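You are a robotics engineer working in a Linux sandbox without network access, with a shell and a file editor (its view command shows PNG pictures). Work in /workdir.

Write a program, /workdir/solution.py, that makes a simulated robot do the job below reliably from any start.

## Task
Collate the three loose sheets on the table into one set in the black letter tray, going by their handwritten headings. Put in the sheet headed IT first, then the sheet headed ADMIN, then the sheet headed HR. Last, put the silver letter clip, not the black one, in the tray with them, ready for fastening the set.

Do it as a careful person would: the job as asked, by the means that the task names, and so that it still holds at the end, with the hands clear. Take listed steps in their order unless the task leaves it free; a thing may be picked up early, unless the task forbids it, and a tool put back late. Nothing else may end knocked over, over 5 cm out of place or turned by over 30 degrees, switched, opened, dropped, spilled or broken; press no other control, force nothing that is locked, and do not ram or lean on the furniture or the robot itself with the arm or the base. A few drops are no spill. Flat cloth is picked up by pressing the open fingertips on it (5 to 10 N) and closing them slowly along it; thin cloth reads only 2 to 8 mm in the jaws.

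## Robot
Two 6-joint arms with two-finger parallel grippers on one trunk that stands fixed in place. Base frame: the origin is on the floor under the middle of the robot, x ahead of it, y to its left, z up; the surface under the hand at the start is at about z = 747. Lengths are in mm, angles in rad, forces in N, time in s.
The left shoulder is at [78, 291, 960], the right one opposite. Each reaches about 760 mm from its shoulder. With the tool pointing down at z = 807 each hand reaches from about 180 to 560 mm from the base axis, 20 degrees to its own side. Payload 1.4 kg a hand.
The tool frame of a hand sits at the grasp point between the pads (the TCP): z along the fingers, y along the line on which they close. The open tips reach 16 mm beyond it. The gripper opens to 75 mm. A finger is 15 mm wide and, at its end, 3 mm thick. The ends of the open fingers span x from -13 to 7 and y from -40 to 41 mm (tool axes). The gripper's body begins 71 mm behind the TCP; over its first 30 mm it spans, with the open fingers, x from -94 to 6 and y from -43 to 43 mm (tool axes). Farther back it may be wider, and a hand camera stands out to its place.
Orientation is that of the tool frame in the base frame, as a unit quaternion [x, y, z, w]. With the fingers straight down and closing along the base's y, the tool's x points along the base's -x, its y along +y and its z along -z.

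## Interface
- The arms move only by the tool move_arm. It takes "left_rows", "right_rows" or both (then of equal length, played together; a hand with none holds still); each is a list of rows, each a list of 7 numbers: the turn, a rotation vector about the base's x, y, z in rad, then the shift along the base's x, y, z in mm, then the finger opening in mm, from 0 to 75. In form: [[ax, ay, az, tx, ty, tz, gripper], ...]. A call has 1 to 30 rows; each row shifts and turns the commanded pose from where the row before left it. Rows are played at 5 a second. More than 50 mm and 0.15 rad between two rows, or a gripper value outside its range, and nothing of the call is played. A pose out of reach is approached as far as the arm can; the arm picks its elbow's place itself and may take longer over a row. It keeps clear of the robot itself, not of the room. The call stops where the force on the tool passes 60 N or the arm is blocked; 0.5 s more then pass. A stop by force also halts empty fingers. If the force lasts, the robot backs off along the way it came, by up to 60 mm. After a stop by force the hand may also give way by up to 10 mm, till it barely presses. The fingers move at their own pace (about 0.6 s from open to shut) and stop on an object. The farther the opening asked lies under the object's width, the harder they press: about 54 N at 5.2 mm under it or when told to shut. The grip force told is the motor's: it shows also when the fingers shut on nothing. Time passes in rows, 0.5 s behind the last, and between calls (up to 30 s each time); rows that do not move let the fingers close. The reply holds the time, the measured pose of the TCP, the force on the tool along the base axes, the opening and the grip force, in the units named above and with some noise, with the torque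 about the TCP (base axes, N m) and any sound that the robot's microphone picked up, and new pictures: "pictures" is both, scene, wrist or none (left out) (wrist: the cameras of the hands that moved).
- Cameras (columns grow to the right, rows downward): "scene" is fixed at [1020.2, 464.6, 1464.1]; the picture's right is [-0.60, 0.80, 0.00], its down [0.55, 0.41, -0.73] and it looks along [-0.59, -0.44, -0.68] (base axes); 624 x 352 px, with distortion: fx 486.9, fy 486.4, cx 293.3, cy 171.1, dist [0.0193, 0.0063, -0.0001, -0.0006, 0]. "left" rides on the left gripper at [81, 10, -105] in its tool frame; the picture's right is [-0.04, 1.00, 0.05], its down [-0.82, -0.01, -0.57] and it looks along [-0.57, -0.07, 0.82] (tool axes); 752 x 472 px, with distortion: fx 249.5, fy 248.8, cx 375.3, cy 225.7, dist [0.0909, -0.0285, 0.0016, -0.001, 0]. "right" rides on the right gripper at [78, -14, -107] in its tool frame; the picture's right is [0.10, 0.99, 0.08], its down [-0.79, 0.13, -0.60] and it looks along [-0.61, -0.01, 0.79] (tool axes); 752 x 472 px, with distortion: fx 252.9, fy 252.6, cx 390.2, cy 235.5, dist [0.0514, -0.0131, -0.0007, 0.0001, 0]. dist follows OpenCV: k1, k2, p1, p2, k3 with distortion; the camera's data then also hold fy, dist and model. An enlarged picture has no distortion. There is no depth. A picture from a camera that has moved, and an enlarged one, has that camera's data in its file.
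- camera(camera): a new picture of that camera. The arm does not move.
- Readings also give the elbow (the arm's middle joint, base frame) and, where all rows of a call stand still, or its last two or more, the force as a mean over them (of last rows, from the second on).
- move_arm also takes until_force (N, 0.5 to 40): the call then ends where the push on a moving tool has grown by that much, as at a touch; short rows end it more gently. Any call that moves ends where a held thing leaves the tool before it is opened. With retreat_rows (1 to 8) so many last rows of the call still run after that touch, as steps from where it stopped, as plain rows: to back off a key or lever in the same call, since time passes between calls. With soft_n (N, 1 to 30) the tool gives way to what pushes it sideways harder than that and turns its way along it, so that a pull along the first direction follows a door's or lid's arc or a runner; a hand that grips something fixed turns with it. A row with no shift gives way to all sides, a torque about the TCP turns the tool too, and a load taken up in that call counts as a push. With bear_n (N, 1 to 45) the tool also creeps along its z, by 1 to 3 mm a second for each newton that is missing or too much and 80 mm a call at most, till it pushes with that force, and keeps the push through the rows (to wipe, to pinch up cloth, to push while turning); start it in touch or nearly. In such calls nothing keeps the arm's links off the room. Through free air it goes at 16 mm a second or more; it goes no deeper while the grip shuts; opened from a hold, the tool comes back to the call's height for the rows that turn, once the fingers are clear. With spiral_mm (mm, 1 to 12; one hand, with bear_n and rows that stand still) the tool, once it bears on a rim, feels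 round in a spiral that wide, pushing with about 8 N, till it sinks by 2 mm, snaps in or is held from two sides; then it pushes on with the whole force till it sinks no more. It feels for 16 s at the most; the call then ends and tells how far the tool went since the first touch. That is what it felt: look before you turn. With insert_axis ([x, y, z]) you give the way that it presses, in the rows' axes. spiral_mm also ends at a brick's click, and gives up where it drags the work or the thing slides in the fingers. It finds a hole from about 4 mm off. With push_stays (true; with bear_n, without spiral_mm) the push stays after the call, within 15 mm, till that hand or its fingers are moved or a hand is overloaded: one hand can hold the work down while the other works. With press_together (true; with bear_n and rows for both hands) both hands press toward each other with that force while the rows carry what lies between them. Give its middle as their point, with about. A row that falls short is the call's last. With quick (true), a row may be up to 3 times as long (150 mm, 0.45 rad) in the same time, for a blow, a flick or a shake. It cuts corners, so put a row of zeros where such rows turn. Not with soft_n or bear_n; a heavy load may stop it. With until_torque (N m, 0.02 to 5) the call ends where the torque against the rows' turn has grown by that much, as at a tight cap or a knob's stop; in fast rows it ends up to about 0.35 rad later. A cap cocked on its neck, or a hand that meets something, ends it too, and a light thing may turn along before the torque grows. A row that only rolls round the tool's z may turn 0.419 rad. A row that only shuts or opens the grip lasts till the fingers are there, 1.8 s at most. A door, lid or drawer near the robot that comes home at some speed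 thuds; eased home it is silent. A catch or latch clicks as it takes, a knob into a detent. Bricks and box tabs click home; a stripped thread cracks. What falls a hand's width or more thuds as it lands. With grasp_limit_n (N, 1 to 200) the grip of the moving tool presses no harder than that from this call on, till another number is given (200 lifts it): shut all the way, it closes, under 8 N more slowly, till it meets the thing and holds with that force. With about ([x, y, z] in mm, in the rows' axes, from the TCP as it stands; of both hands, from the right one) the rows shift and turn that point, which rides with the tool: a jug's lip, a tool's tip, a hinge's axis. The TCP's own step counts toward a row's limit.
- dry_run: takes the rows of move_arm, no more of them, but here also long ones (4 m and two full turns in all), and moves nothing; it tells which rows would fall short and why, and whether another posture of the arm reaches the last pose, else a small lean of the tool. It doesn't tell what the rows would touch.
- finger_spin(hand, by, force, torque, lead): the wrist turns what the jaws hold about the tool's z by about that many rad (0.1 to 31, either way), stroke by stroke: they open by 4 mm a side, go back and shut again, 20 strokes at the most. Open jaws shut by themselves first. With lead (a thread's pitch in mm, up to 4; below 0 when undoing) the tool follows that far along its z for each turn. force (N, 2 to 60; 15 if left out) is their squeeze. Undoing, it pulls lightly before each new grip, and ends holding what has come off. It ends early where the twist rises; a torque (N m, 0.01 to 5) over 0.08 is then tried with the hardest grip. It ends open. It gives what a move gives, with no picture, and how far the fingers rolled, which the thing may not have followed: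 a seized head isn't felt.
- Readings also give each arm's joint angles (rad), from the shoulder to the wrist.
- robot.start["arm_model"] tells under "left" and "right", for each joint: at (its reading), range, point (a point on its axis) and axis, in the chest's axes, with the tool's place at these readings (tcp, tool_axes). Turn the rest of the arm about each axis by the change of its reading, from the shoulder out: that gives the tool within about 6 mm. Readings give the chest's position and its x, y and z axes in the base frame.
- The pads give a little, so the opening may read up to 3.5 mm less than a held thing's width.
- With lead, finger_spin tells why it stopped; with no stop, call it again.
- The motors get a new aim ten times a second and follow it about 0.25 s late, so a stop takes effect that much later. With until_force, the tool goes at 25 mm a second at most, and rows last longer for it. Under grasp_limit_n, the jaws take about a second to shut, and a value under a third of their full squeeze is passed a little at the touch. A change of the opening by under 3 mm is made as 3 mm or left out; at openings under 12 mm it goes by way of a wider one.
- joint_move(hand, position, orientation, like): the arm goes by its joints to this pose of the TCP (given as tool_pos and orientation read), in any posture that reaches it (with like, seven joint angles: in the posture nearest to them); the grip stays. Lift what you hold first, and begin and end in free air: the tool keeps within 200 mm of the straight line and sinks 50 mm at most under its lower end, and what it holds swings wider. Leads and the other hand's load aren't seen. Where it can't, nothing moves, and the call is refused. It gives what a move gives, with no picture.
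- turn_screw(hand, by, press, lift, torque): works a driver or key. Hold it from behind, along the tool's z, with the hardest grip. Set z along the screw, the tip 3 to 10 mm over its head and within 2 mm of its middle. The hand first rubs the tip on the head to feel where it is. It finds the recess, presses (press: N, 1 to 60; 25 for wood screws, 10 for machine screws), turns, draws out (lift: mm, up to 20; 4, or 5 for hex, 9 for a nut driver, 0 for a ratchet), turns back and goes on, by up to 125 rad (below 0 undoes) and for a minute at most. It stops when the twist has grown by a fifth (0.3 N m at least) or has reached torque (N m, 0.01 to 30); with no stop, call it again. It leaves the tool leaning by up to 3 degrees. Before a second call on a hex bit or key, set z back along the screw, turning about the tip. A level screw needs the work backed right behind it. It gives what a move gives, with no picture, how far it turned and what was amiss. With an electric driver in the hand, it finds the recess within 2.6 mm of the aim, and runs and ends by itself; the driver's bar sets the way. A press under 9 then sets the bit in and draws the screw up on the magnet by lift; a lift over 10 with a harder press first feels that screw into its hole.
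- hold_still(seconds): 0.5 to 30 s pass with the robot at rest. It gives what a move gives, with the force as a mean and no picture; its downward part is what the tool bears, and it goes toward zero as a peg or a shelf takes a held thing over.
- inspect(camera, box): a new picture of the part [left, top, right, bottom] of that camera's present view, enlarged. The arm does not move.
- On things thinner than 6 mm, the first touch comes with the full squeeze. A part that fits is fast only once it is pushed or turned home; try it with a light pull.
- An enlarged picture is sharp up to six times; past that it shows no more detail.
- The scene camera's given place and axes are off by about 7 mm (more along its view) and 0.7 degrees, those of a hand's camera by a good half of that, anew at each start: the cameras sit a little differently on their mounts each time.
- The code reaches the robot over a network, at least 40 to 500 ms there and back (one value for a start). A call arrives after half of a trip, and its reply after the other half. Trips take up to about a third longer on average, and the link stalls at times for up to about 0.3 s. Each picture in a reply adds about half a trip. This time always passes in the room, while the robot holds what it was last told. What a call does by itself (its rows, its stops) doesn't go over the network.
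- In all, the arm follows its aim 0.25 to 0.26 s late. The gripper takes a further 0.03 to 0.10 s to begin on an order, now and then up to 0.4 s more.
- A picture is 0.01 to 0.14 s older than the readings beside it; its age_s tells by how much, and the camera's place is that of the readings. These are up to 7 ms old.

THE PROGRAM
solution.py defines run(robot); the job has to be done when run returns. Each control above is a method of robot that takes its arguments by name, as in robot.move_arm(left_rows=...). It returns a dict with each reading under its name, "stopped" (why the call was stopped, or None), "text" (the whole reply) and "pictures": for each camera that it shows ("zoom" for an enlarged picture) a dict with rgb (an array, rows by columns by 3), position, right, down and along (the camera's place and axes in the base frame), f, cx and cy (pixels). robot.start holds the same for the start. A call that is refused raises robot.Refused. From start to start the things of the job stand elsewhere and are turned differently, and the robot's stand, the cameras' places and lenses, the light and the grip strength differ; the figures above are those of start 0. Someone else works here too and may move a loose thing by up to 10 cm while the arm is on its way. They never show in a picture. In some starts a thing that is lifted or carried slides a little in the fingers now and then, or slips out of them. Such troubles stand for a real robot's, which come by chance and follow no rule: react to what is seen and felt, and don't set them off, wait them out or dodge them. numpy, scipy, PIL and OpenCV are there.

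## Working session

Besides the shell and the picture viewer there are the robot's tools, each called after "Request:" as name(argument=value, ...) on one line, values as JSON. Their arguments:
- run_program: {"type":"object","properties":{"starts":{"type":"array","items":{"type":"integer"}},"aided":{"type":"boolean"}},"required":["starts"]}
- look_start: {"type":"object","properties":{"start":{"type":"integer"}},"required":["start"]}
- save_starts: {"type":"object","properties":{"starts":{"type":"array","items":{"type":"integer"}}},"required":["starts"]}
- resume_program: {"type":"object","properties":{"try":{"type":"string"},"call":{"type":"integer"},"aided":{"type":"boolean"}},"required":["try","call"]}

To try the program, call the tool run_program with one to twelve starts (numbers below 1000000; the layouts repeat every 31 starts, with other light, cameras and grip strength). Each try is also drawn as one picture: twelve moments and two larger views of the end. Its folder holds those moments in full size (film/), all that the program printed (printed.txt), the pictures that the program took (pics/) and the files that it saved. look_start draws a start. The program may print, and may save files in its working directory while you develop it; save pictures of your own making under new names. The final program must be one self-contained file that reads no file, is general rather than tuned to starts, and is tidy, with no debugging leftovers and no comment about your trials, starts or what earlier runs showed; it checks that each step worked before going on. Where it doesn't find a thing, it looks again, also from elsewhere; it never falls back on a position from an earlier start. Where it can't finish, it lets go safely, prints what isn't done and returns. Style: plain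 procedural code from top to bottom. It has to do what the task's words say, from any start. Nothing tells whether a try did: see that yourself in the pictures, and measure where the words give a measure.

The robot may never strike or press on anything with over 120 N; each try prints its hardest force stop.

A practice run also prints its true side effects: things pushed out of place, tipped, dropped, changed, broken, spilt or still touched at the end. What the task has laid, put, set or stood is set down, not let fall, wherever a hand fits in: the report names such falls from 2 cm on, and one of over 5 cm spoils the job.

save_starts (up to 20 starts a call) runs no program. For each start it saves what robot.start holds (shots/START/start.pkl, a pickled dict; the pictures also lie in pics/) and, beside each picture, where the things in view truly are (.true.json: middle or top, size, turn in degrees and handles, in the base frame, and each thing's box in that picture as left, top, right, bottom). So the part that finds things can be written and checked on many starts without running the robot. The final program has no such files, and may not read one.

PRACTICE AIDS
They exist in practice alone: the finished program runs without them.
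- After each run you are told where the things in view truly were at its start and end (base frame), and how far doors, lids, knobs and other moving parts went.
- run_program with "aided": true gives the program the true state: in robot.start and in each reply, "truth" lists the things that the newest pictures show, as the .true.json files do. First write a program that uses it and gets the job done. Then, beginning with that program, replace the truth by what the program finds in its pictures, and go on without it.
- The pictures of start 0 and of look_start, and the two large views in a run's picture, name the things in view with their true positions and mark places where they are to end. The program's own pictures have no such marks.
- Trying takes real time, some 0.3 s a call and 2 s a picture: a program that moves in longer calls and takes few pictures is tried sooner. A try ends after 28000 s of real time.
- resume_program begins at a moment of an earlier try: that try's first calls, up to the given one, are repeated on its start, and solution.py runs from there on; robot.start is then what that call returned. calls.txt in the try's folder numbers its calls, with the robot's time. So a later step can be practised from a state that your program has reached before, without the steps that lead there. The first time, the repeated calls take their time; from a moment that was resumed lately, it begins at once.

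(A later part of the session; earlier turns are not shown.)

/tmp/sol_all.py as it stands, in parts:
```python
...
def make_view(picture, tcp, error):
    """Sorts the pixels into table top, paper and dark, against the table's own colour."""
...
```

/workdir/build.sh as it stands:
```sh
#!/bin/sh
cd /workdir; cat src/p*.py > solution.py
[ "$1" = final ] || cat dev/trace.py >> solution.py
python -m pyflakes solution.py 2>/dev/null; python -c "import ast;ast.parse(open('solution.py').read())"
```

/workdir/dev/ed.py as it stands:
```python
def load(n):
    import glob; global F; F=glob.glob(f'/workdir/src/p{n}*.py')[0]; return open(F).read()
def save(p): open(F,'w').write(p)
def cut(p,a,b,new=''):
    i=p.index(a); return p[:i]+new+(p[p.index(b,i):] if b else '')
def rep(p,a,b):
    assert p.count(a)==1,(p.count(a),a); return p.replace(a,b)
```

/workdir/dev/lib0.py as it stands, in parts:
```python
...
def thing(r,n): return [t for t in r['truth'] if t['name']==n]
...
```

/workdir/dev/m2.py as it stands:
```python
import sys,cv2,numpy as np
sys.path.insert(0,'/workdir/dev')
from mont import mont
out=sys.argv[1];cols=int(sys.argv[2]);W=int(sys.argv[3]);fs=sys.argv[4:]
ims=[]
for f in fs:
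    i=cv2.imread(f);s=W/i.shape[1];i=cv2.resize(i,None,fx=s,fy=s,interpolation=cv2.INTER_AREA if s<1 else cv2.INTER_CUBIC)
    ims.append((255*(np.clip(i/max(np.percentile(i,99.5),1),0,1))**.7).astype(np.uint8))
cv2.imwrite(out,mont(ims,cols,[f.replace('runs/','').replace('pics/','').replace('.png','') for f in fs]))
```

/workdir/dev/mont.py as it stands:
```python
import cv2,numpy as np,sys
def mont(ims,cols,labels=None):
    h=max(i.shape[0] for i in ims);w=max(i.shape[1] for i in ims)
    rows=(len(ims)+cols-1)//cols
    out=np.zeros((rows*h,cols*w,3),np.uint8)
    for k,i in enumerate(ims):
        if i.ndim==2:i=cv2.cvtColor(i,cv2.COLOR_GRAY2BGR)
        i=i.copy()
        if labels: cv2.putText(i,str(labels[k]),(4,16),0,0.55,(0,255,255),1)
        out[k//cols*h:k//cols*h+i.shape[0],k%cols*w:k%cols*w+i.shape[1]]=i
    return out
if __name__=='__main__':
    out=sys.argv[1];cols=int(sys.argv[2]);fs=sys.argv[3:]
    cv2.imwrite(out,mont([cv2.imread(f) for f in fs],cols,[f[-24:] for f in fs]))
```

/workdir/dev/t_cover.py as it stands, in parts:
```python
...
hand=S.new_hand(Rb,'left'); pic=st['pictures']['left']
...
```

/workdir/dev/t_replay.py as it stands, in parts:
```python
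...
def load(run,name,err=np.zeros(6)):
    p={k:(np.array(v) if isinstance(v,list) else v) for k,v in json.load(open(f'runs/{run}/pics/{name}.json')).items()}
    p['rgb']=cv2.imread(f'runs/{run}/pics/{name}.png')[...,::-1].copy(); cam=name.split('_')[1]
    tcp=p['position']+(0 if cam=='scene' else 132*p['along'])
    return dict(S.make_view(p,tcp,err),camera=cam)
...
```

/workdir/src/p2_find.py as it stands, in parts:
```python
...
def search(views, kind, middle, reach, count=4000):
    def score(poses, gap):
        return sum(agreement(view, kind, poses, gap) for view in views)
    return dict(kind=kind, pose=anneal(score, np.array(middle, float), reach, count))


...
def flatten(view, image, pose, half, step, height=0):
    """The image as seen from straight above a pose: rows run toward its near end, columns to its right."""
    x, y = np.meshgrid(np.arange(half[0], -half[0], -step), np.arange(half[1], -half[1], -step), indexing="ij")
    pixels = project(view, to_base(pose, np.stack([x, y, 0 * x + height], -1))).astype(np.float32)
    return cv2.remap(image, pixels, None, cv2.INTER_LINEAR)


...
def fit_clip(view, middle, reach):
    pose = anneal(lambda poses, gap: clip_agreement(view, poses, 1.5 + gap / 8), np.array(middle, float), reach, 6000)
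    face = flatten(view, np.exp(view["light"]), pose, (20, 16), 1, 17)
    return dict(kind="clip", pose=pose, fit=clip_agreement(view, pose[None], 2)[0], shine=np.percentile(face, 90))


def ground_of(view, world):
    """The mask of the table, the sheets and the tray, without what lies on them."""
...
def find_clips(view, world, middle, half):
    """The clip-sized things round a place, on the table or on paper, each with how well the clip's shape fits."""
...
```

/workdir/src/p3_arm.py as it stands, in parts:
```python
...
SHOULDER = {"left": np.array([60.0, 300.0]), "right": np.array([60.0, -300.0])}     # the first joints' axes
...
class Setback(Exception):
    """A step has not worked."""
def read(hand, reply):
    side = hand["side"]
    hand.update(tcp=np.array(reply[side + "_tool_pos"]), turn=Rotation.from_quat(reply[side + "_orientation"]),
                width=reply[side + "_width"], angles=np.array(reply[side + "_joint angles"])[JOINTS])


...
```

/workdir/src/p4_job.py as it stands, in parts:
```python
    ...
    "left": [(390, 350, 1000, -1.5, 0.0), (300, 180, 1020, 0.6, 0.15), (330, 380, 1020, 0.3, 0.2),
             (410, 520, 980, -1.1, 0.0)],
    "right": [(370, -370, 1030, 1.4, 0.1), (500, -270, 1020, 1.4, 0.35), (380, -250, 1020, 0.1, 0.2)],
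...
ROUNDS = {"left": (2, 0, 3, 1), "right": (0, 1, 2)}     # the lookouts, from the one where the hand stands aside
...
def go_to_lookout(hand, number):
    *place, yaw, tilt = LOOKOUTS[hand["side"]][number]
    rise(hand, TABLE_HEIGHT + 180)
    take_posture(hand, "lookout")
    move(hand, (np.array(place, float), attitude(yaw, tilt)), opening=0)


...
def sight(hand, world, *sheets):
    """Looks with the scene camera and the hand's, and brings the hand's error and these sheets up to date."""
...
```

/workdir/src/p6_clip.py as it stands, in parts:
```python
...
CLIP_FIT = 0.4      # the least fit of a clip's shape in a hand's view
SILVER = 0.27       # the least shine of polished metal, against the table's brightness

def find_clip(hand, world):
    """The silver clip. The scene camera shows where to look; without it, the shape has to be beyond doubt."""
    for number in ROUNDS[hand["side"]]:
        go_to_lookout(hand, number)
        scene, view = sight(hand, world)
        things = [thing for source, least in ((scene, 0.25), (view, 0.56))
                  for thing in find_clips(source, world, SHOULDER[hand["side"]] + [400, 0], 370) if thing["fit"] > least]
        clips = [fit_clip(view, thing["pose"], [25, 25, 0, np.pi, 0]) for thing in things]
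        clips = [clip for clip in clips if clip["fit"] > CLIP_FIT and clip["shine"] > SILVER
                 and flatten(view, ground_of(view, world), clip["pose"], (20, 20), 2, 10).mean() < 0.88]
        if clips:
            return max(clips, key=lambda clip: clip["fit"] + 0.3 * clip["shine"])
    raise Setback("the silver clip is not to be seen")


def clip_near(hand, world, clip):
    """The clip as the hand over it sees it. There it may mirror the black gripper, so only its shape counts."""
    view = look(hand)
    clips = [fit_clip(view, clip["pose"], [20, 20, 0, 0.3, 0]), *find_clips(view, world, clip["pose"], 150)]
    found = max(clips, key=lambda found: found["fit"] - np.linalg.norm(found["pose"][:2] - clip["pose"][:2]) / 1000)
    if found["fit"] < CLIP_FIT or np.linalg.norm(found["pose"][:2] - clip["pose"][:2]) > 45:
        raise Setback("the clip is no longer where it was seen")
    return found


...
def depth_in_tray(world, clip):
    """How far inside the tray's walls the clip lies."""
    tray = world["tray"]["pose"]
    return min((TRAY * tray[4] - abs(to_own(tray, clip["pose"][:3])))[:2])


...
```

```bash
cd /workdir && export OMP_NUM_THREADS=1 && nproc && cat > dev/t_cand.py <<'E'
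import glob,re,sys,pickle,numpy as np
sys.path.insert(0,'/workdir'); import solution as S
from multiprocessing import Pool
def job(f):
    L=open(f).read().split('\n'); d=f[:-8]; out=[]
    T=[(i,np.array(eval(m[1]))) for i,l in enumerate(L) if l.startswith('## TRUE') and (m:=re.search(r'\((\[[^\]]*\]), [-\d.]+\)',l))]
    for i,l in enumerate(L):
        m=re.match(r'## \d+ (find_clip|check_filed|find_headed:over) l v(\d+) v(\d+)',l)
        if not m or not T: continue
        near=[t for j,t in T if j<i][-1:]+[t for j,t in T if j>i][:1]
        for cam,n in (('scene',m[2]),('left',m[3])):
            D=pickle.load(open(d+'/view%03d.pkl'%int(n),'rb')); v=S.make_view(D['picture'],D['tcp'],D['error']); w=D['world']
            cs=S.find_clips(v,w,S.SHOULDER['left']+[400,0],370); G=S.ground_of(v,w)
            out.append((d.split('/')[-1],int(n),cam,m[1],near[0],[(c['pose'],c['fit'],c['shine'],S.depth_in_tray(w,c),min(np.linalg.norm((c['pose'][:3]-t)[:2]) for t in near),S.flatten(v,G,c['pose'],(20,20),2,10).mean()) for c in cs]))
    return out
if __name__=='__main__':
    fs=[f for r in ('027','028','029','030','031','032','033','034','039','041') for f in sorted(glob.glob(f'/workdir/runs/{r}_*/log.txt'))]
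    with Pool() as p: R=sum(p.map(job,fs,1),[])
    pickle.dump(R,open('/workdir/dev/cand.pkl','wb')); print(len(fs),len(R))
E
time python dev/t_cand.py && python - <<'E'
import pickle,numpy as np
R=pickle.load(open('/workdir/dev/cand.pkl','rb'))
for cam in ('scene','left'):
  for where,sel in (('away',lambda d:d<-40),('tray',lambda d:d>=-40)):
    C=[(r[0],r[1],*c) for r in R if r[2]==cam for c in r[5] if sel(c[3])]
    t=[c for c in C if c[6]<30]; f=[c for c in C if c[6]>=30]
    print(cam,where,'true',len(t),'fit',np.round(np.percentile([c[3] for c in t],[0,5,25,50,90]),2),'shine',np.round(np.percentile([c[4] for c in t],[0,5,25,50]),2),'false',len(f))
    for c in sorted(f,key=lambda c:-c[3])[:7]: print('     ',c[0],c[1],np.round(c[2][:2]),'fit%.2f shine%.2f depth%d off%d g%.2f'%c[3:])
E
```

```text
1
83 856
scene away true 322 fit [0.3  0.43 0.47 0.54 0.66] shine [0.38 0.42 0.55 0.66] false 69
      034_start164 61 [288. 163.] fit0.54 shine0.24 depth-61 off365 g0.10
      034_start164 79 [291. 165.] fit0.54 shine0.23 depth-60 off362 g0.10
      039_start164 22 [291. 161.] fit0.53 shine0.23 depth-51 off366 g0.09
      039_start164 66 [300. 163.] fit0.53 shine0.25 depth-50 off360 g0.08
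      029_start74 66 [380. 273.] fit0.52 shine0.76 depth-51 off198 g0.45
      039_start164 11 [285. 172.] fit0.52 shine0.23 depth-62 off322 g0.12
      039_start367 11 [308. 195.] fit0.51 shine0.29 depth-49 off375 g0.21
scene tray true 73 fit [0.27 0.39 0.46 0.48 0.56] shine [0.26 0.3  0.34 0.49] false 41
      028_start66 84 [509. 162.] fit0.49 shine0.32 depth83 off220 g0.02
      028_start66 75 [509. 163.] fit0.49 shine0.32 depth83 off219 g0.02
      028_start66 87 [510. 163.] fit0.49 shine0.32 depth83 off220 g0.02
      028_start66 90 [510. 162.] fit0.49 shine0.33 depth83 off220 g0.02
      028_start66 69 [510. 162.] fit0.49 shine0.33 depth84 off220 g0.03
      028_start66 78 [510. 163.] fit0.49 shine0.32 depth83 off219 g0.03
      028_start66 66 [510. 163.] fit0.49 shine0.32 depth83 off219 g0.02
left away true 273 fit [0.36 0.45 0.55 0.59 0.68] shine [0.32 0.36 0.55 0.64] false 18
      031_start66 72 [649. 358.] fit0.65 shine1.76 depth-130 off79 g0.00
      031_start107 71 [643. 412.] fit0.64 shine0.43 depth-145 off97 g0.04
      031_start28 64 [590. 535.] fit0.55 shine0.59 depth-202 off70 g0.23
      031_start66 79 [560. 333.] fit0.53 shine1.32 depth-130 off40 g0.01
      039_start329 57 [604. 374.] fit0.48 shine0.73 depth-107 off32 g0.51
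      034_start162 5 [743. -68.] fit0.47 shine0.79 depth-147 off529 g0.54
      034_start162 9 [811.  30.] fit0.46 shine0.86 depth-129 off485 g0.57
left tray true 65 fit [0.34 0.44 0.51 0.54 0.59] shine [0.33 0.42 0.49 0.55] false 77
      028_start66 82 [506. 161.] fit0.57 shine0.47 depth81 off222 g0.02
      028_start66 73 [506. 162.] fit0.56 shine0.46 depth81 off221 g0.01
      028_start66 85 [498. 181.] fit0.52 shine1.17 depth62 off205 g0.46
      028_start66 76 [497. 181.] fit0.52 shine1.13 depth61 off206 g0.44
      041_start66 17 [521. -37.] fit0.50 shine0.64 depth11 off415 g0.84
      028_start66 67 [511. 149.] fit0.50 shine1.03 depth94 off233 g0.32
      039_start367 20 [513.  29.] fit0.50 shine0.56 depth33 off458 g0.76
real	6m11.044s
user	11m17.560s
sys	0m43.594s
```

```bash
cd /workdir && export OMP_NUM_THREADS=1 && python dev/t_cover.py '[((430,520,970,-0.75,0.0),0)]' | sed -n 4,16p
```

```text
(430, 520, 970, -0.75, 0.0) [430. 520. 970.] 4
      660  630  600  570  540  510  480  450  420  390  360  330  300  270  240  210  180
 760 d 31 d 30 d 29 d 28 d 27 d 26 d 25 d 24 b 48 b 45 b 42 b 39 b 37 b 34 b 32 b 30 b 29
 730 d 33 d 32 d 30 d 29 d 28 d 27 d 26 d 25 b 49 b 46 b 42 b 40 b 37 b 35 b 32 b 31 b 29
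 700 d 35 d 33 d 32 d 31 d 29 d 28 d 27 d 26 b 50 b 46 b 43 b 40 b 37 b 35 b 33 b 31 b 29
 670 d 37 d 35 d 34 d 32 d 31 d 30 d 29 d 28 b 50 b 46 b 43 b 40 b 37 b 35 b 33 b 31 b 29
 640 d 39 d 37 d 35 d 34 d 32 d 31 d 30    . b 51 b 47 b 43 b 40 b 37 b 35 b 33 b 31 b 29
 610 d 41 d 39 d 37 d 36 d 34 d 33 d 32 b 55 b 51 b 47 b 43 b 40 b 38 b 35 b 33 b 31 b 29
 580 d 44 d 42 d 40 d 38 d 36 d 35 d 33 b 56 b 51 b 47 b 44 b 40 b 38 b 35 b 33 b 31 b 29
 550 d 47 d 44 d 42 d 40 d 38 d 37    . b 56 b 52 b 47 b 44 b 41 b 38 b 35 b 33 b 31 a 31
 520 d 50 d 48 d 45 d 43 d 41 d 39 c 20 b 57 b 52 b 48 b 44 b 41 b 38 b 35 b 33 a 33 a 34
 490 d 54 d 51 d 48 d 46 d 43 d 41 a 28 b 57 b 52 b 48 b 44 b 41 b 38 b 36 a 34 a 35 a 36
 460 d 58 d 55 d 52 d 49 d 46 d 44 d 42 b 58 b 53 b 48 b 45 b 41 b 38 a 36 a 37 a 38 a 40
```

```bash
cd /workdir && python - <<'E'
import pickle,numpy as np
R=pickle.load(open('/workdir/dev/cand.pkl','rb'))
C=[(r[0],r[1],*c) for r in R if r[2]=='left' for c in r[5] if c[3]<-20]
t=[c for c in C if c[6]<30]; f=[c for c in C if c[6]>=30]
print('true g',np.round(np.percentile([c[7] for c in t],[50,75,90,95,100]),2))
for c in sorted(f,key=lambda c:-c[3]): print('     ',c[0],c[1],np.round(c[2][:2]),'fit%.2f shine%.2f depth%d off%d g%.2f'%c[3:])
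# views without a true candidate
for cam in('scene','left'):
    V=[r for r in R if r[2]==cam and r[3]=='find_clip']; print(cam,len(V),sum(not any(c[4]<30 for c in r[5]) for r in V))
C=[(r[0],r[1],*c) for r in R if r[2]=='left' and r[3]=='find_clip' for c in r[5] if c[3]>=-20 and c[4]>=30 and c[1]>.38]
for c in sorted(C,key=lambda c:-c[3]): print(' tray',c[0],c[1],np.round(c[2][:2]),'fit%.2f shine%.2f depth%d off%d g%.2f'%c[3:])
E
```

```text
true g [0.17 0.26 0.31 0.34 0.69]
      031_start66 72 [649. 358.] fit0.65 shine1.76 depth-130 off79 g0.00
      031_start107 71 [643. 412.] fit0.64 shine0.43 depth-145 off97 g0.04
      031_start28 64 [590. 535.] fit0.55 shine0.59 depth-202 off70 g0.23
      031_start66 79 [560. 333.] fit0.53 shine1.32 depth-130 off40 g0.01
      039_start329 57 [604. 374.] fit0.48 shine0.73 depth-107 off32 g0.51
      034_start162 5 [743. -68.] fit0.47 shine0.79 depth-147 off529 g0.54
      034_start162 9 [811.  30.] fit0.46 shine0.86 depth-129 off485 g0.57
      030_start66 84 [313.  -3.] fit0.44 shine0.76 depth-40 off174 g0.60
      030_start77 64 [825.  72.] fit0.40 shine0.08 depth-128 off486 g0.01
      034_start162 9 [808.  51.] fit0.40 shine0.85 depth-112 off468 g0.66
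      031_start66 72 [395. 192.] fit0.35 shine0.26 depth-20 off207 g0.35
      034_start157 5 [414. 207.] fit0.32 shine0.71 depth-28 off239 g0.67
      028_start80 5 [392. 176.] fit0.32 shine0.50 depth-32 off219 g0.33
      039_start341 5 [408. 195.] fit0.31 shine0.76 depth-21 off204 g0.76
      028_start62 5 [400. 182.] fit0.31 shine0.46 depth-26 off219 g0.38
      034_start166 5 [368. 195.] fit0.31 shine0.68 depth-20 off296 g0.73
      034_start155 5 [383. 168.] fit0.31 shine0.43 depth-28 off240 g0.37
      033_start128 5 [393. 219.] fit0.31 shine0.78 depth-23 off236 g0.78
      034_start160 5 [374. 203.] fit0.31 shine0.72 depth-24 off233 g0.70
      030_start87 5 [382. 170.] fit0.30 shine0.43 depth-29 off300 g0.37
      033_start138 5 [378. 190.] fit0.28 shine0.68 depth-29 off260 g0.53
      039_start355 8 [388. 184.] fit0.27 shine0.35 depth-20 off258 g0.48
      034_start162 5 [406. 196.] fit0.26 shine0.71 depth-22 off226 g0.70
      034_start156 5 [250. -40.] fit0.24 shine0.82 depth-78 off479 g0.90
      029_start74 75 [752.  89.] fit0.22 shine1.01 depth-66 off484 g0.36
      029_start82 31 [377. 412.] fit0.21 shine0.95 depth-138 off156 g0.64
      029_start74 49 [757.  84.] fit0.21 shine1.01 depth-72 off490 g0.32
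      029_start82 31 [423. 307.] fit0.19 shine0.92 depth-33 off128 g0.53
      039_start367 8 [313. -65.] fit0.18 shine0.29 depth-96 off598 g0.12
      028_start66 91 [ 98. 647.] fit0.06 shine1.10 depth-548 off546 g0.25
      030_start66 101 [106. 647.] fit0.05 shine1.08 depth-541 off666 g0.38
      029_start74 49 [812. -52.] fit0.04 shine1.06 depth-208 off632 g0.16
scene 301 32
left 301 52
 tray 028_start66 82 [506. 161.] fit0.57 shine0.47 depth81 off222 g0.02
 tray 028_start66 73 [506. 162.] fit0.56 shine0.46 depth81 off221 g0.01
 tray 028_start66 85 [498. 181.] fit0.52 shine1.17 depth62 off205 g0.46
 tray 028_start66 76 [497. 181.] fit0.52 shine1.13 depth61 off206 g0.44
 tray 028_start66 67 [511. 149.] fit0.50 shine1.03 depth94 off233 g0.32
 tray 030_start66 81 [507.  65.] fit0.50 shine0.67 depth91 off47 g0.19
 tray 028_start66 91 [539. 162.] fit0.50 shine0.44 depth86 off214 g0.00
 tray 028_start66 79 [502. 161.] fit0.49 shine0.53 depth78 off223 g0.07
 tray 028_start66 88 [496. 163.] fit0.49 shine0.52 depth73 off223 g0.06
 tray 028_start66 70 [501. 161.] fit0.48 shine0.53 depth78 off223 g0.08
 tray 030_start77 64 [509. 242.] fit0.48 shine0.76 depth46 off239 g0.77
 tray 041_start66 75 [487.  20.] fit0.46 shine0.63 depth75 off64 g0.35
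 tray 030_start88 9 [636. 142.] fit0.44 shine0.29 depth19 off356 g0.76
 tray 029_start83 9 [628. 173.] fit0.43 shine0.27 depth26 off419 g0.85
 tray 031_start66 87 [458. -33.] fit0.43 shine1.36 depth71 off71 g0.73
 tray 028_start69 9 [649. 115.] fit0.40 shine0.30 depth30 off324 g0.63
 tray 039_start305 74 [518. 273.] fit0.39 shine1.09 depth37 off179 g0.74
 tray 029_start82 35 [625. 137.] fit0.39 shine0.29 depth28 off258 g0.71
 tray 030_start88 9 [485. -13.] fit0.39 shine0.23 depth32 off502 g0.42
```

```bash
cd /workdir && export OMP_NUM_THREADS=1 && python dev/t_cover.py '[((420,520,975,-0.9,0.0),0)]' | sed -n 4,16p; python - <<'E'
import sys; sys.path.insert(0,'dev')
from ed import *
p=load(6)
if 'ground_share' not in p:
    p=cut(p,'def find_clip(hand','def clip_near','''def find_clip(hand, world):
    """The silver clip. The scene camera shows where to look; without it, the clip has to stand out from the ground."""
    def ground_share(clip):
        return flatten(view, ground_of(view, world), clip["pose"], (20, 20), 2, 10).mean()

    for number in ROUNDS[hand["side"]]:
        go_to_lookout(hand, number)
        scene, view = sight(hand, world)
        area = SHOULDER[hand["side"]] + [400, 0], 370
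        things = [thing for thing in find_clips(scene, world, *area) if thing["fit"] > 0.25]
        things += [thing for thing in find_clips(view, world, *area) if thing["fit"] > CLIP_FIT + ground_share(thing) / 3]
        clips = [fit_clip(view, thing["pose"], [25, 25, 0, np.pi, 0]) for thing in things]
        clips = [clip for clip in clips if clip["fit"] > CLIP_FIT and clip["shine"] > SILVER and ground_share(clip) < 0.88]
        if clips:
            return max(clips, key=lambda clip: clip["fit"] + 0.3 * clip["shine"])
    raise Setback("the silver clip is not to be seen")


''')
    save(p)
p=load(4)
p=p.replace('(410, 520, 980, -1.1, 0.0)','(420, 520, 975, -0.9, 0.0)'); save(p)
E
./build.sh; awk 'length>122{print FILENAME": "FNR": "length}' src/*.py
```

```text
(420, 520, 975, -0.9, 0.0) [420. 520. 975.] 3
      660  630  600  570  540  510  480  450  420  390  360  330  300  270  240  210  180
 760 d 35 d 33 d 31 d 30 d 29 d 27 d 26 d 25 b 48 b 45 b 42 b 39 b 37 b 34 b 32 b 30 b 29
 730 d 36 d 34 d 33 d 31 d 30 d 28 d 27 d 26 b 49 b 46 b 42 b 40 b 37 b 35 b 32 b 31 b 29
 700 d 38 d 36 d 34 d 32 d 31 d 30 d 28 d 27 b 50 b 46 b 43 b 40 b 37 b 35 b 33 b 31 b 29
 670 d 40 d 38 d 36 d 34 d 32 d 31 d 29 d 28 b 50 b 46 b 43 b 40 b 37 b 35 b 33 b 31 b 29
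 640 d 42 d 40 d 37 d 35 d 34 d 32 d 31 d 29 b 51 b 47 b 43 b 40 b 37 b 35 b 33 b 31 b 29
 610 d 44 d 42 d 39 d 37 d 35 d 34 d 32 b 55 b 51 b 47 b 43 b 40 b 38 b 35 b 33 b 31 b 29
 580 d 47 d 44 d 41 d 39 d 37 d 35 d 33 b 56 b 51 b 47 b 44 b 40 b 38 b 35 b 33 b 31 b 29
 550 d 49 d 46 d 43 d 41 d 39 d 37 d 35 b 56 b 52 b 47 b 44 b 41 b 38 b 35 b 33 b 31 a 31
 520 d 52 d 49 d 46 d 43 d 41 d 39 d 37 b 57 b 52 b 48 b 44 b 41 b 38 b 35 b 33 a 33 a 34
 490 d 56 d 52 d 49 d 46 d 43 d 41 d 38 b 57 b 52 b 48 b 44 b 41 b 38 b 36 a 34 a 35 a 36
 460 a 27 d 55 d 52 d 48 d 45 d 43 d 40 b 58 b 53 b 48 b 45 b 41 b 38 a 36 a 37 a 38 a 40
src/p6_clip.py: 21: 123
```

View /workdir/runs/043_start1019/film.png

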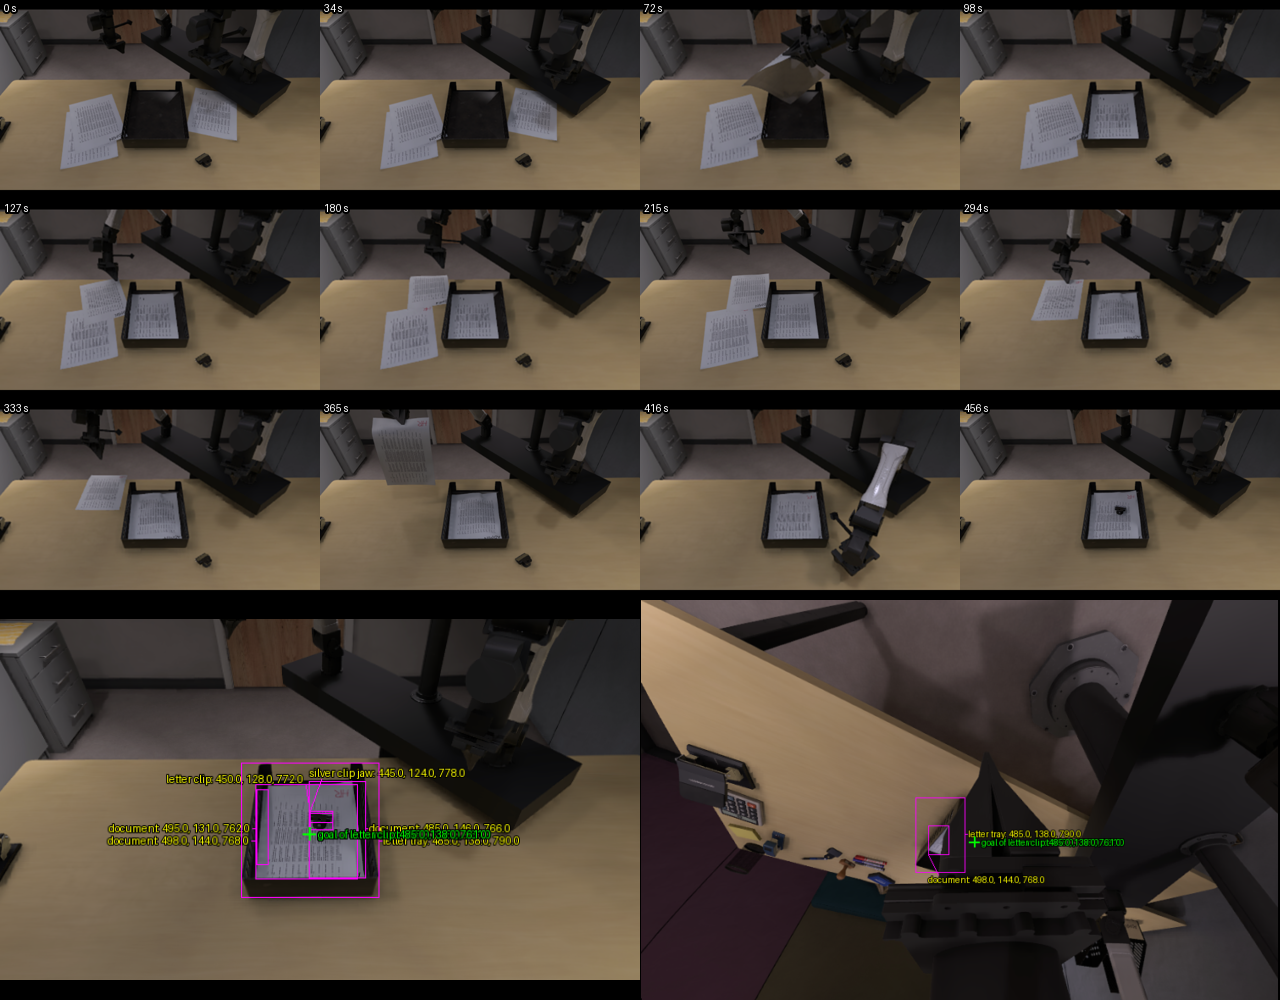

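```bash
cd /workdir; grep -c ground_share src/p6_clip.py; ls runs/043_start1019/pics | grep png | sed -n 22,90p | tr '\n' ' '
```

```text
3
062_zoom.png 063_zoom.png 064_zoom.png 066_zoom.png 070_scene.png 071_right.png 073_scene.png 074_right.png 096_scene.png 097_right.png 100_scene.png 101_right.png 125_scene.png 126_right.png 129_scene.png 130_right.png 151_scene.png 152_right.png 155_scene.png 156_right.png 168_scene.png 178_scene.png 179_right.png 181_scene.png 182_right.png 183_zoom.png 184_zoom.png 187_scene.png 188_right.png 190_scene.png 191_right.png 213_scene.png 214_right.png 216_scene.png 217_right.png 236_scene.png 237_right.png 239_scene.png 240_right.png 250_scene.png 260_scene.png 261_right.png 264_scene.png 265_left.png 267_left.png 269_left.png 277_left.png 295_scene.png 314_scene.png 315_left.png 
```

```bash
cd /workdir && python dev/m2.py v/a.png 2 700 runs/043_start1019/pics/{155_scene,168_scene,178_scene,181_scene,265_left,315_left}.png
```

```text
(no output)
```

View /workdir/v/a.png

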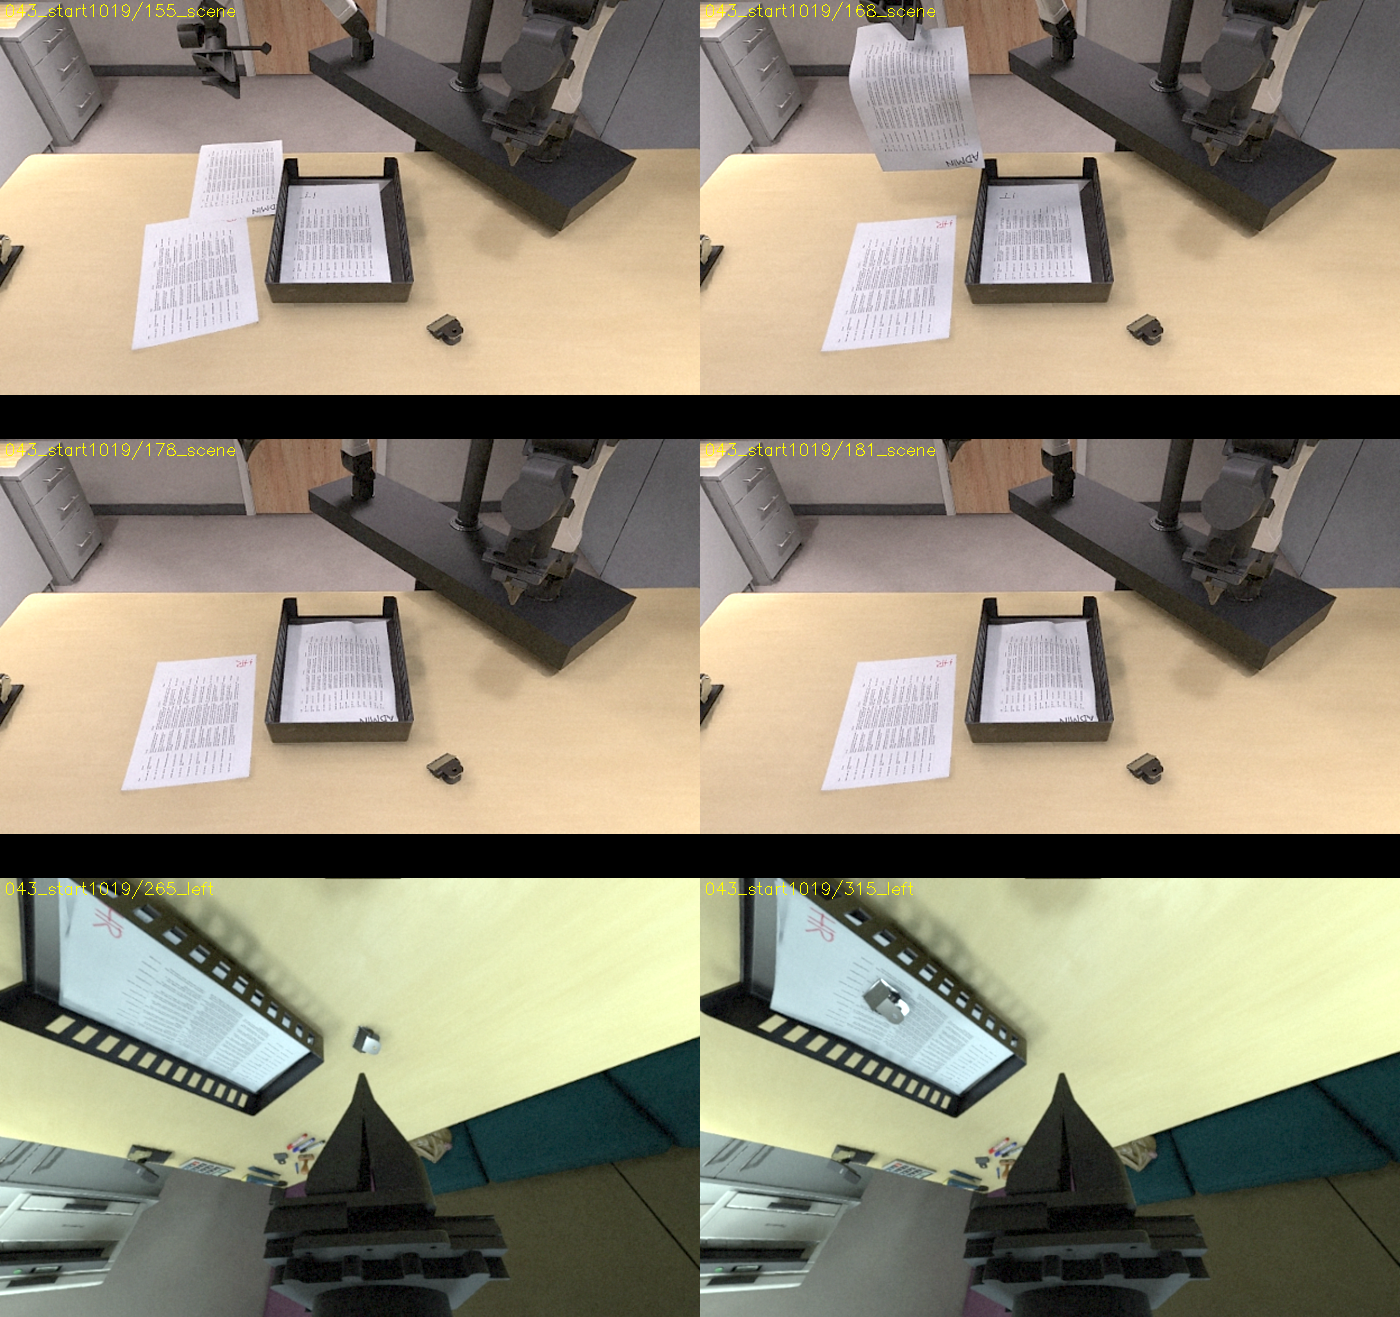

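```bash
cd /workdir && python - <<'E'
import glob,re,numpy as np
for r in ('027','028','030','031','033','034','039','041'):
    out=[]
    for f in sorted(glob.glob(f'runs/{r}_*/log.txt')):
        L=[l for l in open(f) if l.startswith('## TRUE')]
        if not L: continue
        S=[np.array(eval(m)) for m in re.findall(r'\[\[.*?\]\]',L[-1])]
        if len(S)<3: continue
        near=max(s[:2,2].max() for s in S[1:])
        out.append('%s:%d'%(f.split('start')[1][:-8],near))
    print(r,*out)
E
```

```text
027 1:7 10:8 17:18 2:9 23:8 28:6 29:7 30:7
028 28:7 62:7 65:7 66:10 67:7 68:14 69:7 71:8 74:8 77:12 78:7 80:6
030 66:7 74:29 77:7 82:7 84:7 86:7 87:7 88:11 89:7
031 103:7 106:6 107:8 112:7 28:6 66:7 74:10 77:7
033 112:6 128:25 137:6 138:9 139:7 143:7 147:7 150:6 152:10 66:7
034 150:7 155:10 156:7 157:7 158:7 160:7 161:8 162:7 163:7 164:17 165:8 166:7
039 164:18 305:7 329:6 337:7 341:8 349:7 354:15 355:8 361:7 362:7 367:7 368:7
041 1007:8 19:9 28:6 66:7
```

```bash
cd /workdir && python - <<'E'
import glob,re,numpy as np
rows=[]
for r in ('027','028','030','031','033','034','039','041'):
    for f in sorted(glob.glob(f'runs/{r}_*/log.txt')):
        L=open(f).read().split('\n')
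        T=[(i,l.split()[2],[np.array(eval(m)) for m in re.findall(r'\[\[.*?\]\]',l)],eval(l.split()[3]),float(l.split()[4])) for i,l in enumerate(L) if l.startswith('## TRUE')]
        for k,(i,tag,S,tp,ty) in enumerate(T):
            if tag!='take_at_edge' or len(S)<3 or L[i+1].startswith('Setback'): continue
            nxt=next((t for t in T[k+1:] if t[1]=='file_sheet'),None); prv=T[k-1]
            if not nxt or len(nxt[2])<3 or len(prv[2])<3: continue
            j=int(np.argmin([s[:2,0].mean() for s in S]))
            g=next(l for l in L[i::-1] if 'take_at_edge/grip' in l); tcp=np.array(list(map(float,re.search(r'-> \[(.*?)\]',g)[1].split())))
            e=next(l for l in L[i::-1] if ' take_at_edge r v' in l); er=re.search(r'\((.*?)\)',e)[1]; sh=np.array(list(map(float,er.split('|')[1].split())))
            a=np.radians(ty); p=(tcp+sh-tp)@np.array([[np.cos(a),np.sin(a),0],[-np.sin(a),np.cos(a),0],[0,0,1]]).T
            rows.append((nxt[2][j][:2,2].max(),f[5:-8],j,'before',prv[2][j][:2,2].tolist(),'grip',S[j][:2,2].tolist(),'over',int(-S[j][:2,0].mean()-279),'inset',int(p[0]-S[j][:2,0].mean()),'h',int(p[2]),'end',nxt[2][j][:2].tolist()))
rows.sort(key=lambda r:-r[0])
for r in rows[:14]: print(*r)
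print(len(rows)); 
for r in rows[40::12]: print(*r)
E
```

```text
36 030_start74 1 before [-19, -2] grip [2, 7] over 57 inset 25 h 7 end [[-145, 98, 36], [-141, -104, 25]]
28 033_start128 1 before [-39, -17] grip [20, 15] over 77 inset 26 h 9 end [[-158, 102, 17], [-159, -106, 28]]
27 030_start74 2 before [-13, -15] grip [-1, 0] over 40 inset 26 h 5 end [[-144, 105, 27], [-142, -104, 24]]
22 028_start68 1 before [-25, -12] grip [16, 5] over 69 inset 26 h 13 end [[-157, 105, 7], [-162, -105, 22]]
22 039_start354 1 before [-29, -13] grip [7, 10] over 73 inset 28 h 10 end [[-153, 101, 12], [-155, -108, 22]]
17 028_start68 2 before [-13, -14] grip [13, 8] over 60 inset 26 h 13 end [[-150, 105, 7], [-149, -104, 17]]
16 033_start128 2 before [-13, -14] grip [4, 4] over 64 inset 27 h 7 end [[-143, 106, 9], [-142, -104, 16]]
16 039_start164 1 before [-14, -2] grip [8, 11] over 36 inset 27 h 18 end [[-143, 103, 16], [-146, -106, 9]]
15 039_start354 2 before [-12, -13] grip [0, 2] over 63 inset 29 h 10 end [[-145, 104, 6], [-143, -106, 15]]
14 039_start164 2 before [-10, -11] grip [4, -7] over 48 inset 28 h 9 end [[-140, 105, 14], [-141, -105, 13]]
14 039_start337 1 before [-30, -15] grip [10, 13] over 73 inset 46 h 7 end [[-166, 102, 6], [-169, -109, 14]]
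13 027_start17 1 before [-27, -11] grip [16, 4] over 70 inset 22 h 13 end [[-153, 103, 6], [-155, -106, 13]]
13 027_start17 2 before [-11, -12] grip [2, 2] over 59 inset 23 h 11 end [[-151, 101, 6], [-150, -109, 13]]
12 028_start77 2 before [-12, -13] grip [-6, -5] over 103 inset 29 h 17 end [[-138, 107, 7], [-148, -102, 12]]
148
8 039_start355 2 before [-13, -15] grip [-2, -8] over 65 inset 15 h 6 end [[-138, 100, 7], [-135, -110, 8]]
7 028_start65 2 before [-12, -14] grip [8, 7] over 60 inset 28 h 11 end [[-144, 102, 6], [-143, -108, 7]]
7 030_start87 2 before [-11, -13] grip [8, 4] over 57 inset 28 h 14 end [[-145, 105, 7], [-142, -105, 7]]
7 033_start152 1 before [-25, -14] grip [10, 3] over 72 inset 19 h 11 end [[-146, 103, 4], [-138, -106, 7]]
7 039_start355 1 before [-26, -13] grip [3, 4] over 71 inset 7 h 8 end [[-135, 112, 7], [-139, -98, 7]]
6 028_start69 1 before [-30, -15] grip [14, 9] over 65 inset 29 h 12 end [[-150, 101, 6], [-151, -108, 5]]
6 031_start28 2 before [-13, -15] grip [5, 6] over 63 inset 21 h 10 end [[-139, 103, 5], [-144, -107, 6]]
6 034_start156 1 before [-22, -9] grip [20, 19] over 64 inset 34 h 16 end [[-160, 103, 6], [-159, -108, 5]]
6 039_start361 1 before [-27, -10] grip [13, 13] over 67 inset 19 h 13 end [[-140, 108, 6], [-140, -102, 5]]
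```

```bash
cd /workdir && python - <<'E'
import sys; sys.path.insert(0,'dev')
from ed import *
p=load(6)
p=p.replace('ground_share','ground_at')
save(p)
E
./build.sh; awk 'length>122{print FILENAME": "FNR": "length}' src/*.py; sed -n 9,26p src/p6_clip.py
```

```text
def find_clip(hand, world):
    """The silver clip. The scene camera shows where to look; without it, the clip has to stand out from the ground."""
    def ground_at(clip):
        return flatten(view, ground_of(view, world), clip["pose"], (20, 20), 2, 10).mean()

    for number in ROUNDS[hand["side"]]:
        go_to_lookout(hand, number)
        scene, view = sight(hand, world)
        area = SHOULDER[hand["side"]] + [400, 0], 370
        things = [thing for thing in find_clips(scene, world, *area) if thing["fit"] > 0.25]
        things += [thing for thing in find_clips(view, world, *area) if thing["fit"] > CLIP_FIT + ground_at(thing) / 3]
        clips = [fit_clip(view, thing["pose"], [25, 25, 0, np.pi, 0]) for thing in things]
        clips = [clip for clip in clips if clip["fit"] > CLIP_FIT and clip["shine"] > SILVER and ground_at(clip) < 0.88]
        if clips:
            return max(clips, key=lambda clip: clip["fit"] + 0.3 * clip["shine"])
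    raise Setback("the silver clip is not to be seen")
```

Request:
run_program(starts=[1025,367,337,77], aided=true)

```text
start 1025: the program ran to its end; ended at 476 s after 301 calls; force stops 0; side effects: none; picture: runs/044_start1025/film.png
truly, at the start (base frame, mm): document middle [303.0, 246.0, 756.0], its own corners [[125.0, 282.0, 757.0], [209.0, 90.0, 758.0], [481.0, 209.0, 761.0], [396.0, 401.0, 762.0]], 100% lying open; tray top [496.0, 59.0, 760.0], turned -50.0 degrees; document middle [688.0, -131.0, 757.0], its own corners [[527.0, -216.0, 757.0], [715.0, -311.0, 756.0], [849.0, -46.0, 756.0], [662.0, 49.0, 761.0]], 100% lying open; document middle [746.0, -97.0, 756.0], its own corners [[574.0, -156.0, 756.0], [744.0, -279.0, 757.0], [918.0, -38.0, 759.0], [748.0, 85.0, 759.0]], 100% lying open; letter clip middle [428.0, 446.0, 763.0], turned -2.0 degrees; letter tray middle [496.0, 59.0, 791.0], turned -50.0 degrees; silver clip jaw middle [428.0, 439.0, 768.0], turned to -0.0 degrees (shut 0.0, open 30.0)
truly, at the end (base frame, mm): document middle [535.0, 43.0, 760.0], its own corners [[356.0, 9.0, 762.0], [507.0, -137.0, 762.0], [713.0, 77.0, 760.0], [562.0, 222.0, 765.0]], 100% lying open; tray top [507.0, 37.0, 760.0], turned -46.0 degrees; document middle [508.0, 44.0, 762.0], its own corners [[330.0, 25.0, 782.0], [465.0, -132.0, 760.0], [688.0, 63.0, 761.0], [549.0, 220.0, 764.0]], 100% lying open; document middle [511.0, 44.0, 763.0], its own corners [[333.0, 21.0, 782.0], [474.0, -134.0, 769.0], [691.0, 68.0, 763.0], [549.0, 221.0, 767.0]], 100% lying open; letter clip middle [474.0, 35.0, 769.0], turned -54.0 degrees; silver clip jaw middle [468.0, 31.0, 774.0], turned to -0.0 degrees (shut 0.0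, open 30.0)
truly, parts that move: silver clip jaw turns from 0 (shut) to 30 (open) degrees: -0 at the start, -0 to 0.3 on the way, -0 at the end; punch lever turns from 0 (shut) to 30 (open) degrees: -0 at the start, -0 to -0 on the way, -0 at the end; clear key slides from 0 (shut) to 2 (open) mm: -0 at the start, -0 to -0 on the way, -0 at the end; one key slides from 0 (shut) to 2 (open) mm: -0 at the start, -0 to -0 on the way, -0 at the end; zero key slides from 0 (shut) to 2 (open) mm: -0 at the start, -0 to -0 on the way, -0 at the end

start 367: the program ran to its end; ended at 523 s after 287 calls; force stops 0; side effects: none; picture: runs/044_start367/film.png
truly, at the start (base frame, mm): document middle [264.0, 290.0, 753.0], its own corners [[82.0, 298.0, 755.0], [197.0, 121.0, 755.0], [446.0, 283.0, 753.0], [332.0, 459.0, 759.0]], 100% lying open; tray top [487.0, 135.0, 757.0], turned -41.0 degrees; document middle [704.0, -27.0, 754.0], its own corners [[555.0, -132.0, 754.0], [753.0, -202.0, 753.0], [852.0, 77.0, 754.0], [655.0, 147.0, 757.0]], 100% lying open; document middle [757.0, 18.0, 753.0], its own corners [[596.0, -66.0, 753.0], [782.0, -162.0, 755.0], [918.0, 102.0, 756.0], [732.0, 198.0, 757.0]], 100% lying open; letter clip middle [544.0, 487.0, 761.0], turned 125.0 degrees; letter tray middle [487.0, 135.0, 785.0], turned -41.0 degrees; silver clip jaw middle [550.0, 491.0, 766.0], turned to -0.0 degrees (shut 0.0, open 30.0)
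truly, at the end (base frame, mm): document middle [482.0, 145.0, 757.0], its own corners [[306.0, 99.0, 759.0], [467.0, -36.0, 758.0], [658.0, 192.0, 757.0], [497.0, 326.0, 763.0]], 100% lying open; tray top [487.0, 135.0, 757.0], turned -41.0 degrees; document middle [472.0, 106.0, 760.0], its own corners [[296.0, 60.0, 770.0], [463.0, -59.0, 801.0], [647.0, 152.0, 757.0], [486.0, 286.0, 761.0]], 100% lying open; document middle [487.0, 133.0, 759.0], its own corners [[310.0, 94.0, 762.0], [466.0, -44.0, 779.0], [665.0, 173.0, 760.0], [509.0, 313.0, 764.0]], 100% lying open; letter clip middle [436.0, 123.0, 765.0], turned 84.0 degrees; silver clip jaw middle [443.0, 123.0, 770.0], turned to -0.0 degrees (shut 0.0, open 30.0); letter tray middle [487.0, 135.0, 785.0], turned -41.0 degrees
truly, parts that move: silver clip jaw turns from 0 (shut) to 30 (open) degrees: -0 at the start, -0 to -0 on the way, -0 at the end; punch lever turns from 0 (shut) to 30 (open) degrees: -0 at the start, -0 to -0 on the way, -0 at the end; clear key slides from 0 (shut) to 2 (open) mm: -0 at the start, -0 to -0 on the way, -0 at the end; one key slides from 0 (shut) to 2 (open) mm: -0 at the start, -0 to -0 on the way, -0 at the end; zero key slides from 0 (shut) to 2 (open) mm: -0 at the start, -0 to -0 on the way, -0 at the end

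start 337: the program ran to its end; ended at 582 s after 303 calls; force stops 0; side effects: none; picture: runs/044_start337/film.png
truly, at the start (base frame, mm): document middle [253.0, 282.0, 758.0], its own corners [[72.0, 280.0, 759.0], [195.0, 110.0, 760.0], [435.0, 284.0, 757.0], [312.0, 454.0, 763.0]], 100% lying open; tray top [484.0, 138.0, 761.0], turned -38.0 degrees; document middle [708.0, -13.0, 758.0], its own corners [[566.0, -126.0, 759.0], [768.0, -184.0, 757.0], [850.0, 101.0, 758.0], [648.0, 159.0, 761.0]], 100% lying open; document middle [760.0, 36.0, 757.0], its own corners [[603.0, -56.0, 757.0], [795.0, -142.0, 759.0], [916.0, 128.0, 760.0], [725.0, 215.0, 761.0]], 100% lying open; letter clip middle [481.0, 433.0, 765.0], turned -6.0 degrees; letter tray middle [484.0, 138.0, 790.0], turned -38.0 degrees; silver clip jaw middle [481.0, 426.0, 770.0], turned to -0.0 degrees (shut 0.0, open 30.0)
truly, at the end (base frame, mm): document middle [488.0, 163.0, 762.0], its own corners [[314.0, 109.0, 762.0], [480.0, -19.0, 762.0], [662.0, 216.0, 761.0], [496.0, 342.0, 775.0]], 100% lying open; tray top [488.0, 136.0, 761.0], turned -37.0 degrees; document middle [474.0, 118.0, 762.0], its own corners [[300.0, 66.0, 762.0], [466.0, -61.0, 777.0], [648.0, 170.0, 761.0], [483.0, 300.0, 764.0]], 100% lying open; document middle [490.0, 132.0, 763.0], its own corners [[315.0, 83.0, 763.0], [478.0, -48.0, 772.0], [665.0, 182.0, 764.0], [502.0, 314.0, 768.0]], 100% lying open; letter clip middle [444.0, 130.0, 770.0], turned -49.0 degrees; silver clip jaw middle [438.0, 125.0, 775.0], turned to -0.0 degrees (shut 0.0, open 30.0); letter tray middle [488.0, 136.0, 790.0], turned -37.0 degrees
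truly, parts that move: silver clip jaw turns from 0 (shut) to 30 (open) degrees: -0 at the start, -0 to 0.2 on the way, -0 at the end; punch lever turns from 0 (shut) to 30 (open) degrees: -0 at the start, -0 to -0 on the way, -0 at the end; clear key slides from 0 (shut) to 2 (open) mm: -0 at the start, -0 to -0 on the way, -0 at the end

start 77: the program ran to its end; ended at 638 s after 391 calls; force stops 0; side effects: none; picture: runs/044_start77/film.png
truly, at the start (base frame, mm): document middle [286.0, 274.0, 741.0], its own corners [[105.0, 281.0, 742.0], [219.0, 105.0, 742.0], [468.0, 267.0, 745.0], [353.0, 443.0, 746.0]], 100% lying open; tray top [509.0, 122.0, 744.0], turned -41.0 degrees; document middle [728.0, -40.0, 741.0], its own corners [[582.0, -148.0, 742.0], [781.0, -214.0, 740.0], [875.0, 68.0, 741.0], [676.0, 133.0, 746.0]], 100% lying open; document middle [780.0, 9.0, 740.0], its own corners [[620.0, -77.0, 740.0], [808.0, -171.0, 742.0], [940.0, 95.0, 743.0], [753.0, 189.0, 744.0]], 100% lying open; letter clip middle [554.0, 477.0, 748.0], turned 35.0 degrees; letter tray middle [509.0, 122.0, 774.0], turned -41.0 degrees; silver clip jaw middle [558.0, 472.0, 753.0], turned to -0.0 degrees (shut 0.0, open 30.0)
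truly, at the end (base frame, mm): document middle [507.0, 120.0, 745.0], its own corners [[329.0, 82.0, 746.0], [484.0, -61.0, 745.0], [685.0, 158.0, 744.0], [530.0, 299.0, 752.0]], 100% lying open; tray top [499.0, 119.0, 744.0], turned -43.0 degrees; document middle [526.0, 121.0, 745.0], its own corners [[347.0, 88.0, 746.0], [497.0, -59.0, 745.0], [705.0, 153.0, 745.0], [555.0, 300.0, 748.0]], 100% lying open; document middle [516.0, 117.0, 746.0], its own corners [[338.0, 82.0, 747.0], [490.0, -63.0, 748.0], [695.0, 152.0, 748.0], [543.0, 297.0, 751.0]], 100% lying open; letter clip middle [473.0, 98.0, 753.0], turned -16.0 degrees; letter tray middle [499.0, 119.0, 774.0], turned -43.0 degrees; silver clip jaw middle [471.0, 91.0, 758.0], turned to -0.0 degrees (shut 0.0, open 30.0)
truly, parts that move: silver clip jaw turns from 0 (shut) to 30 (open) degrees: -0 at the start, -0 to -0 on the way, -0 at the end
```

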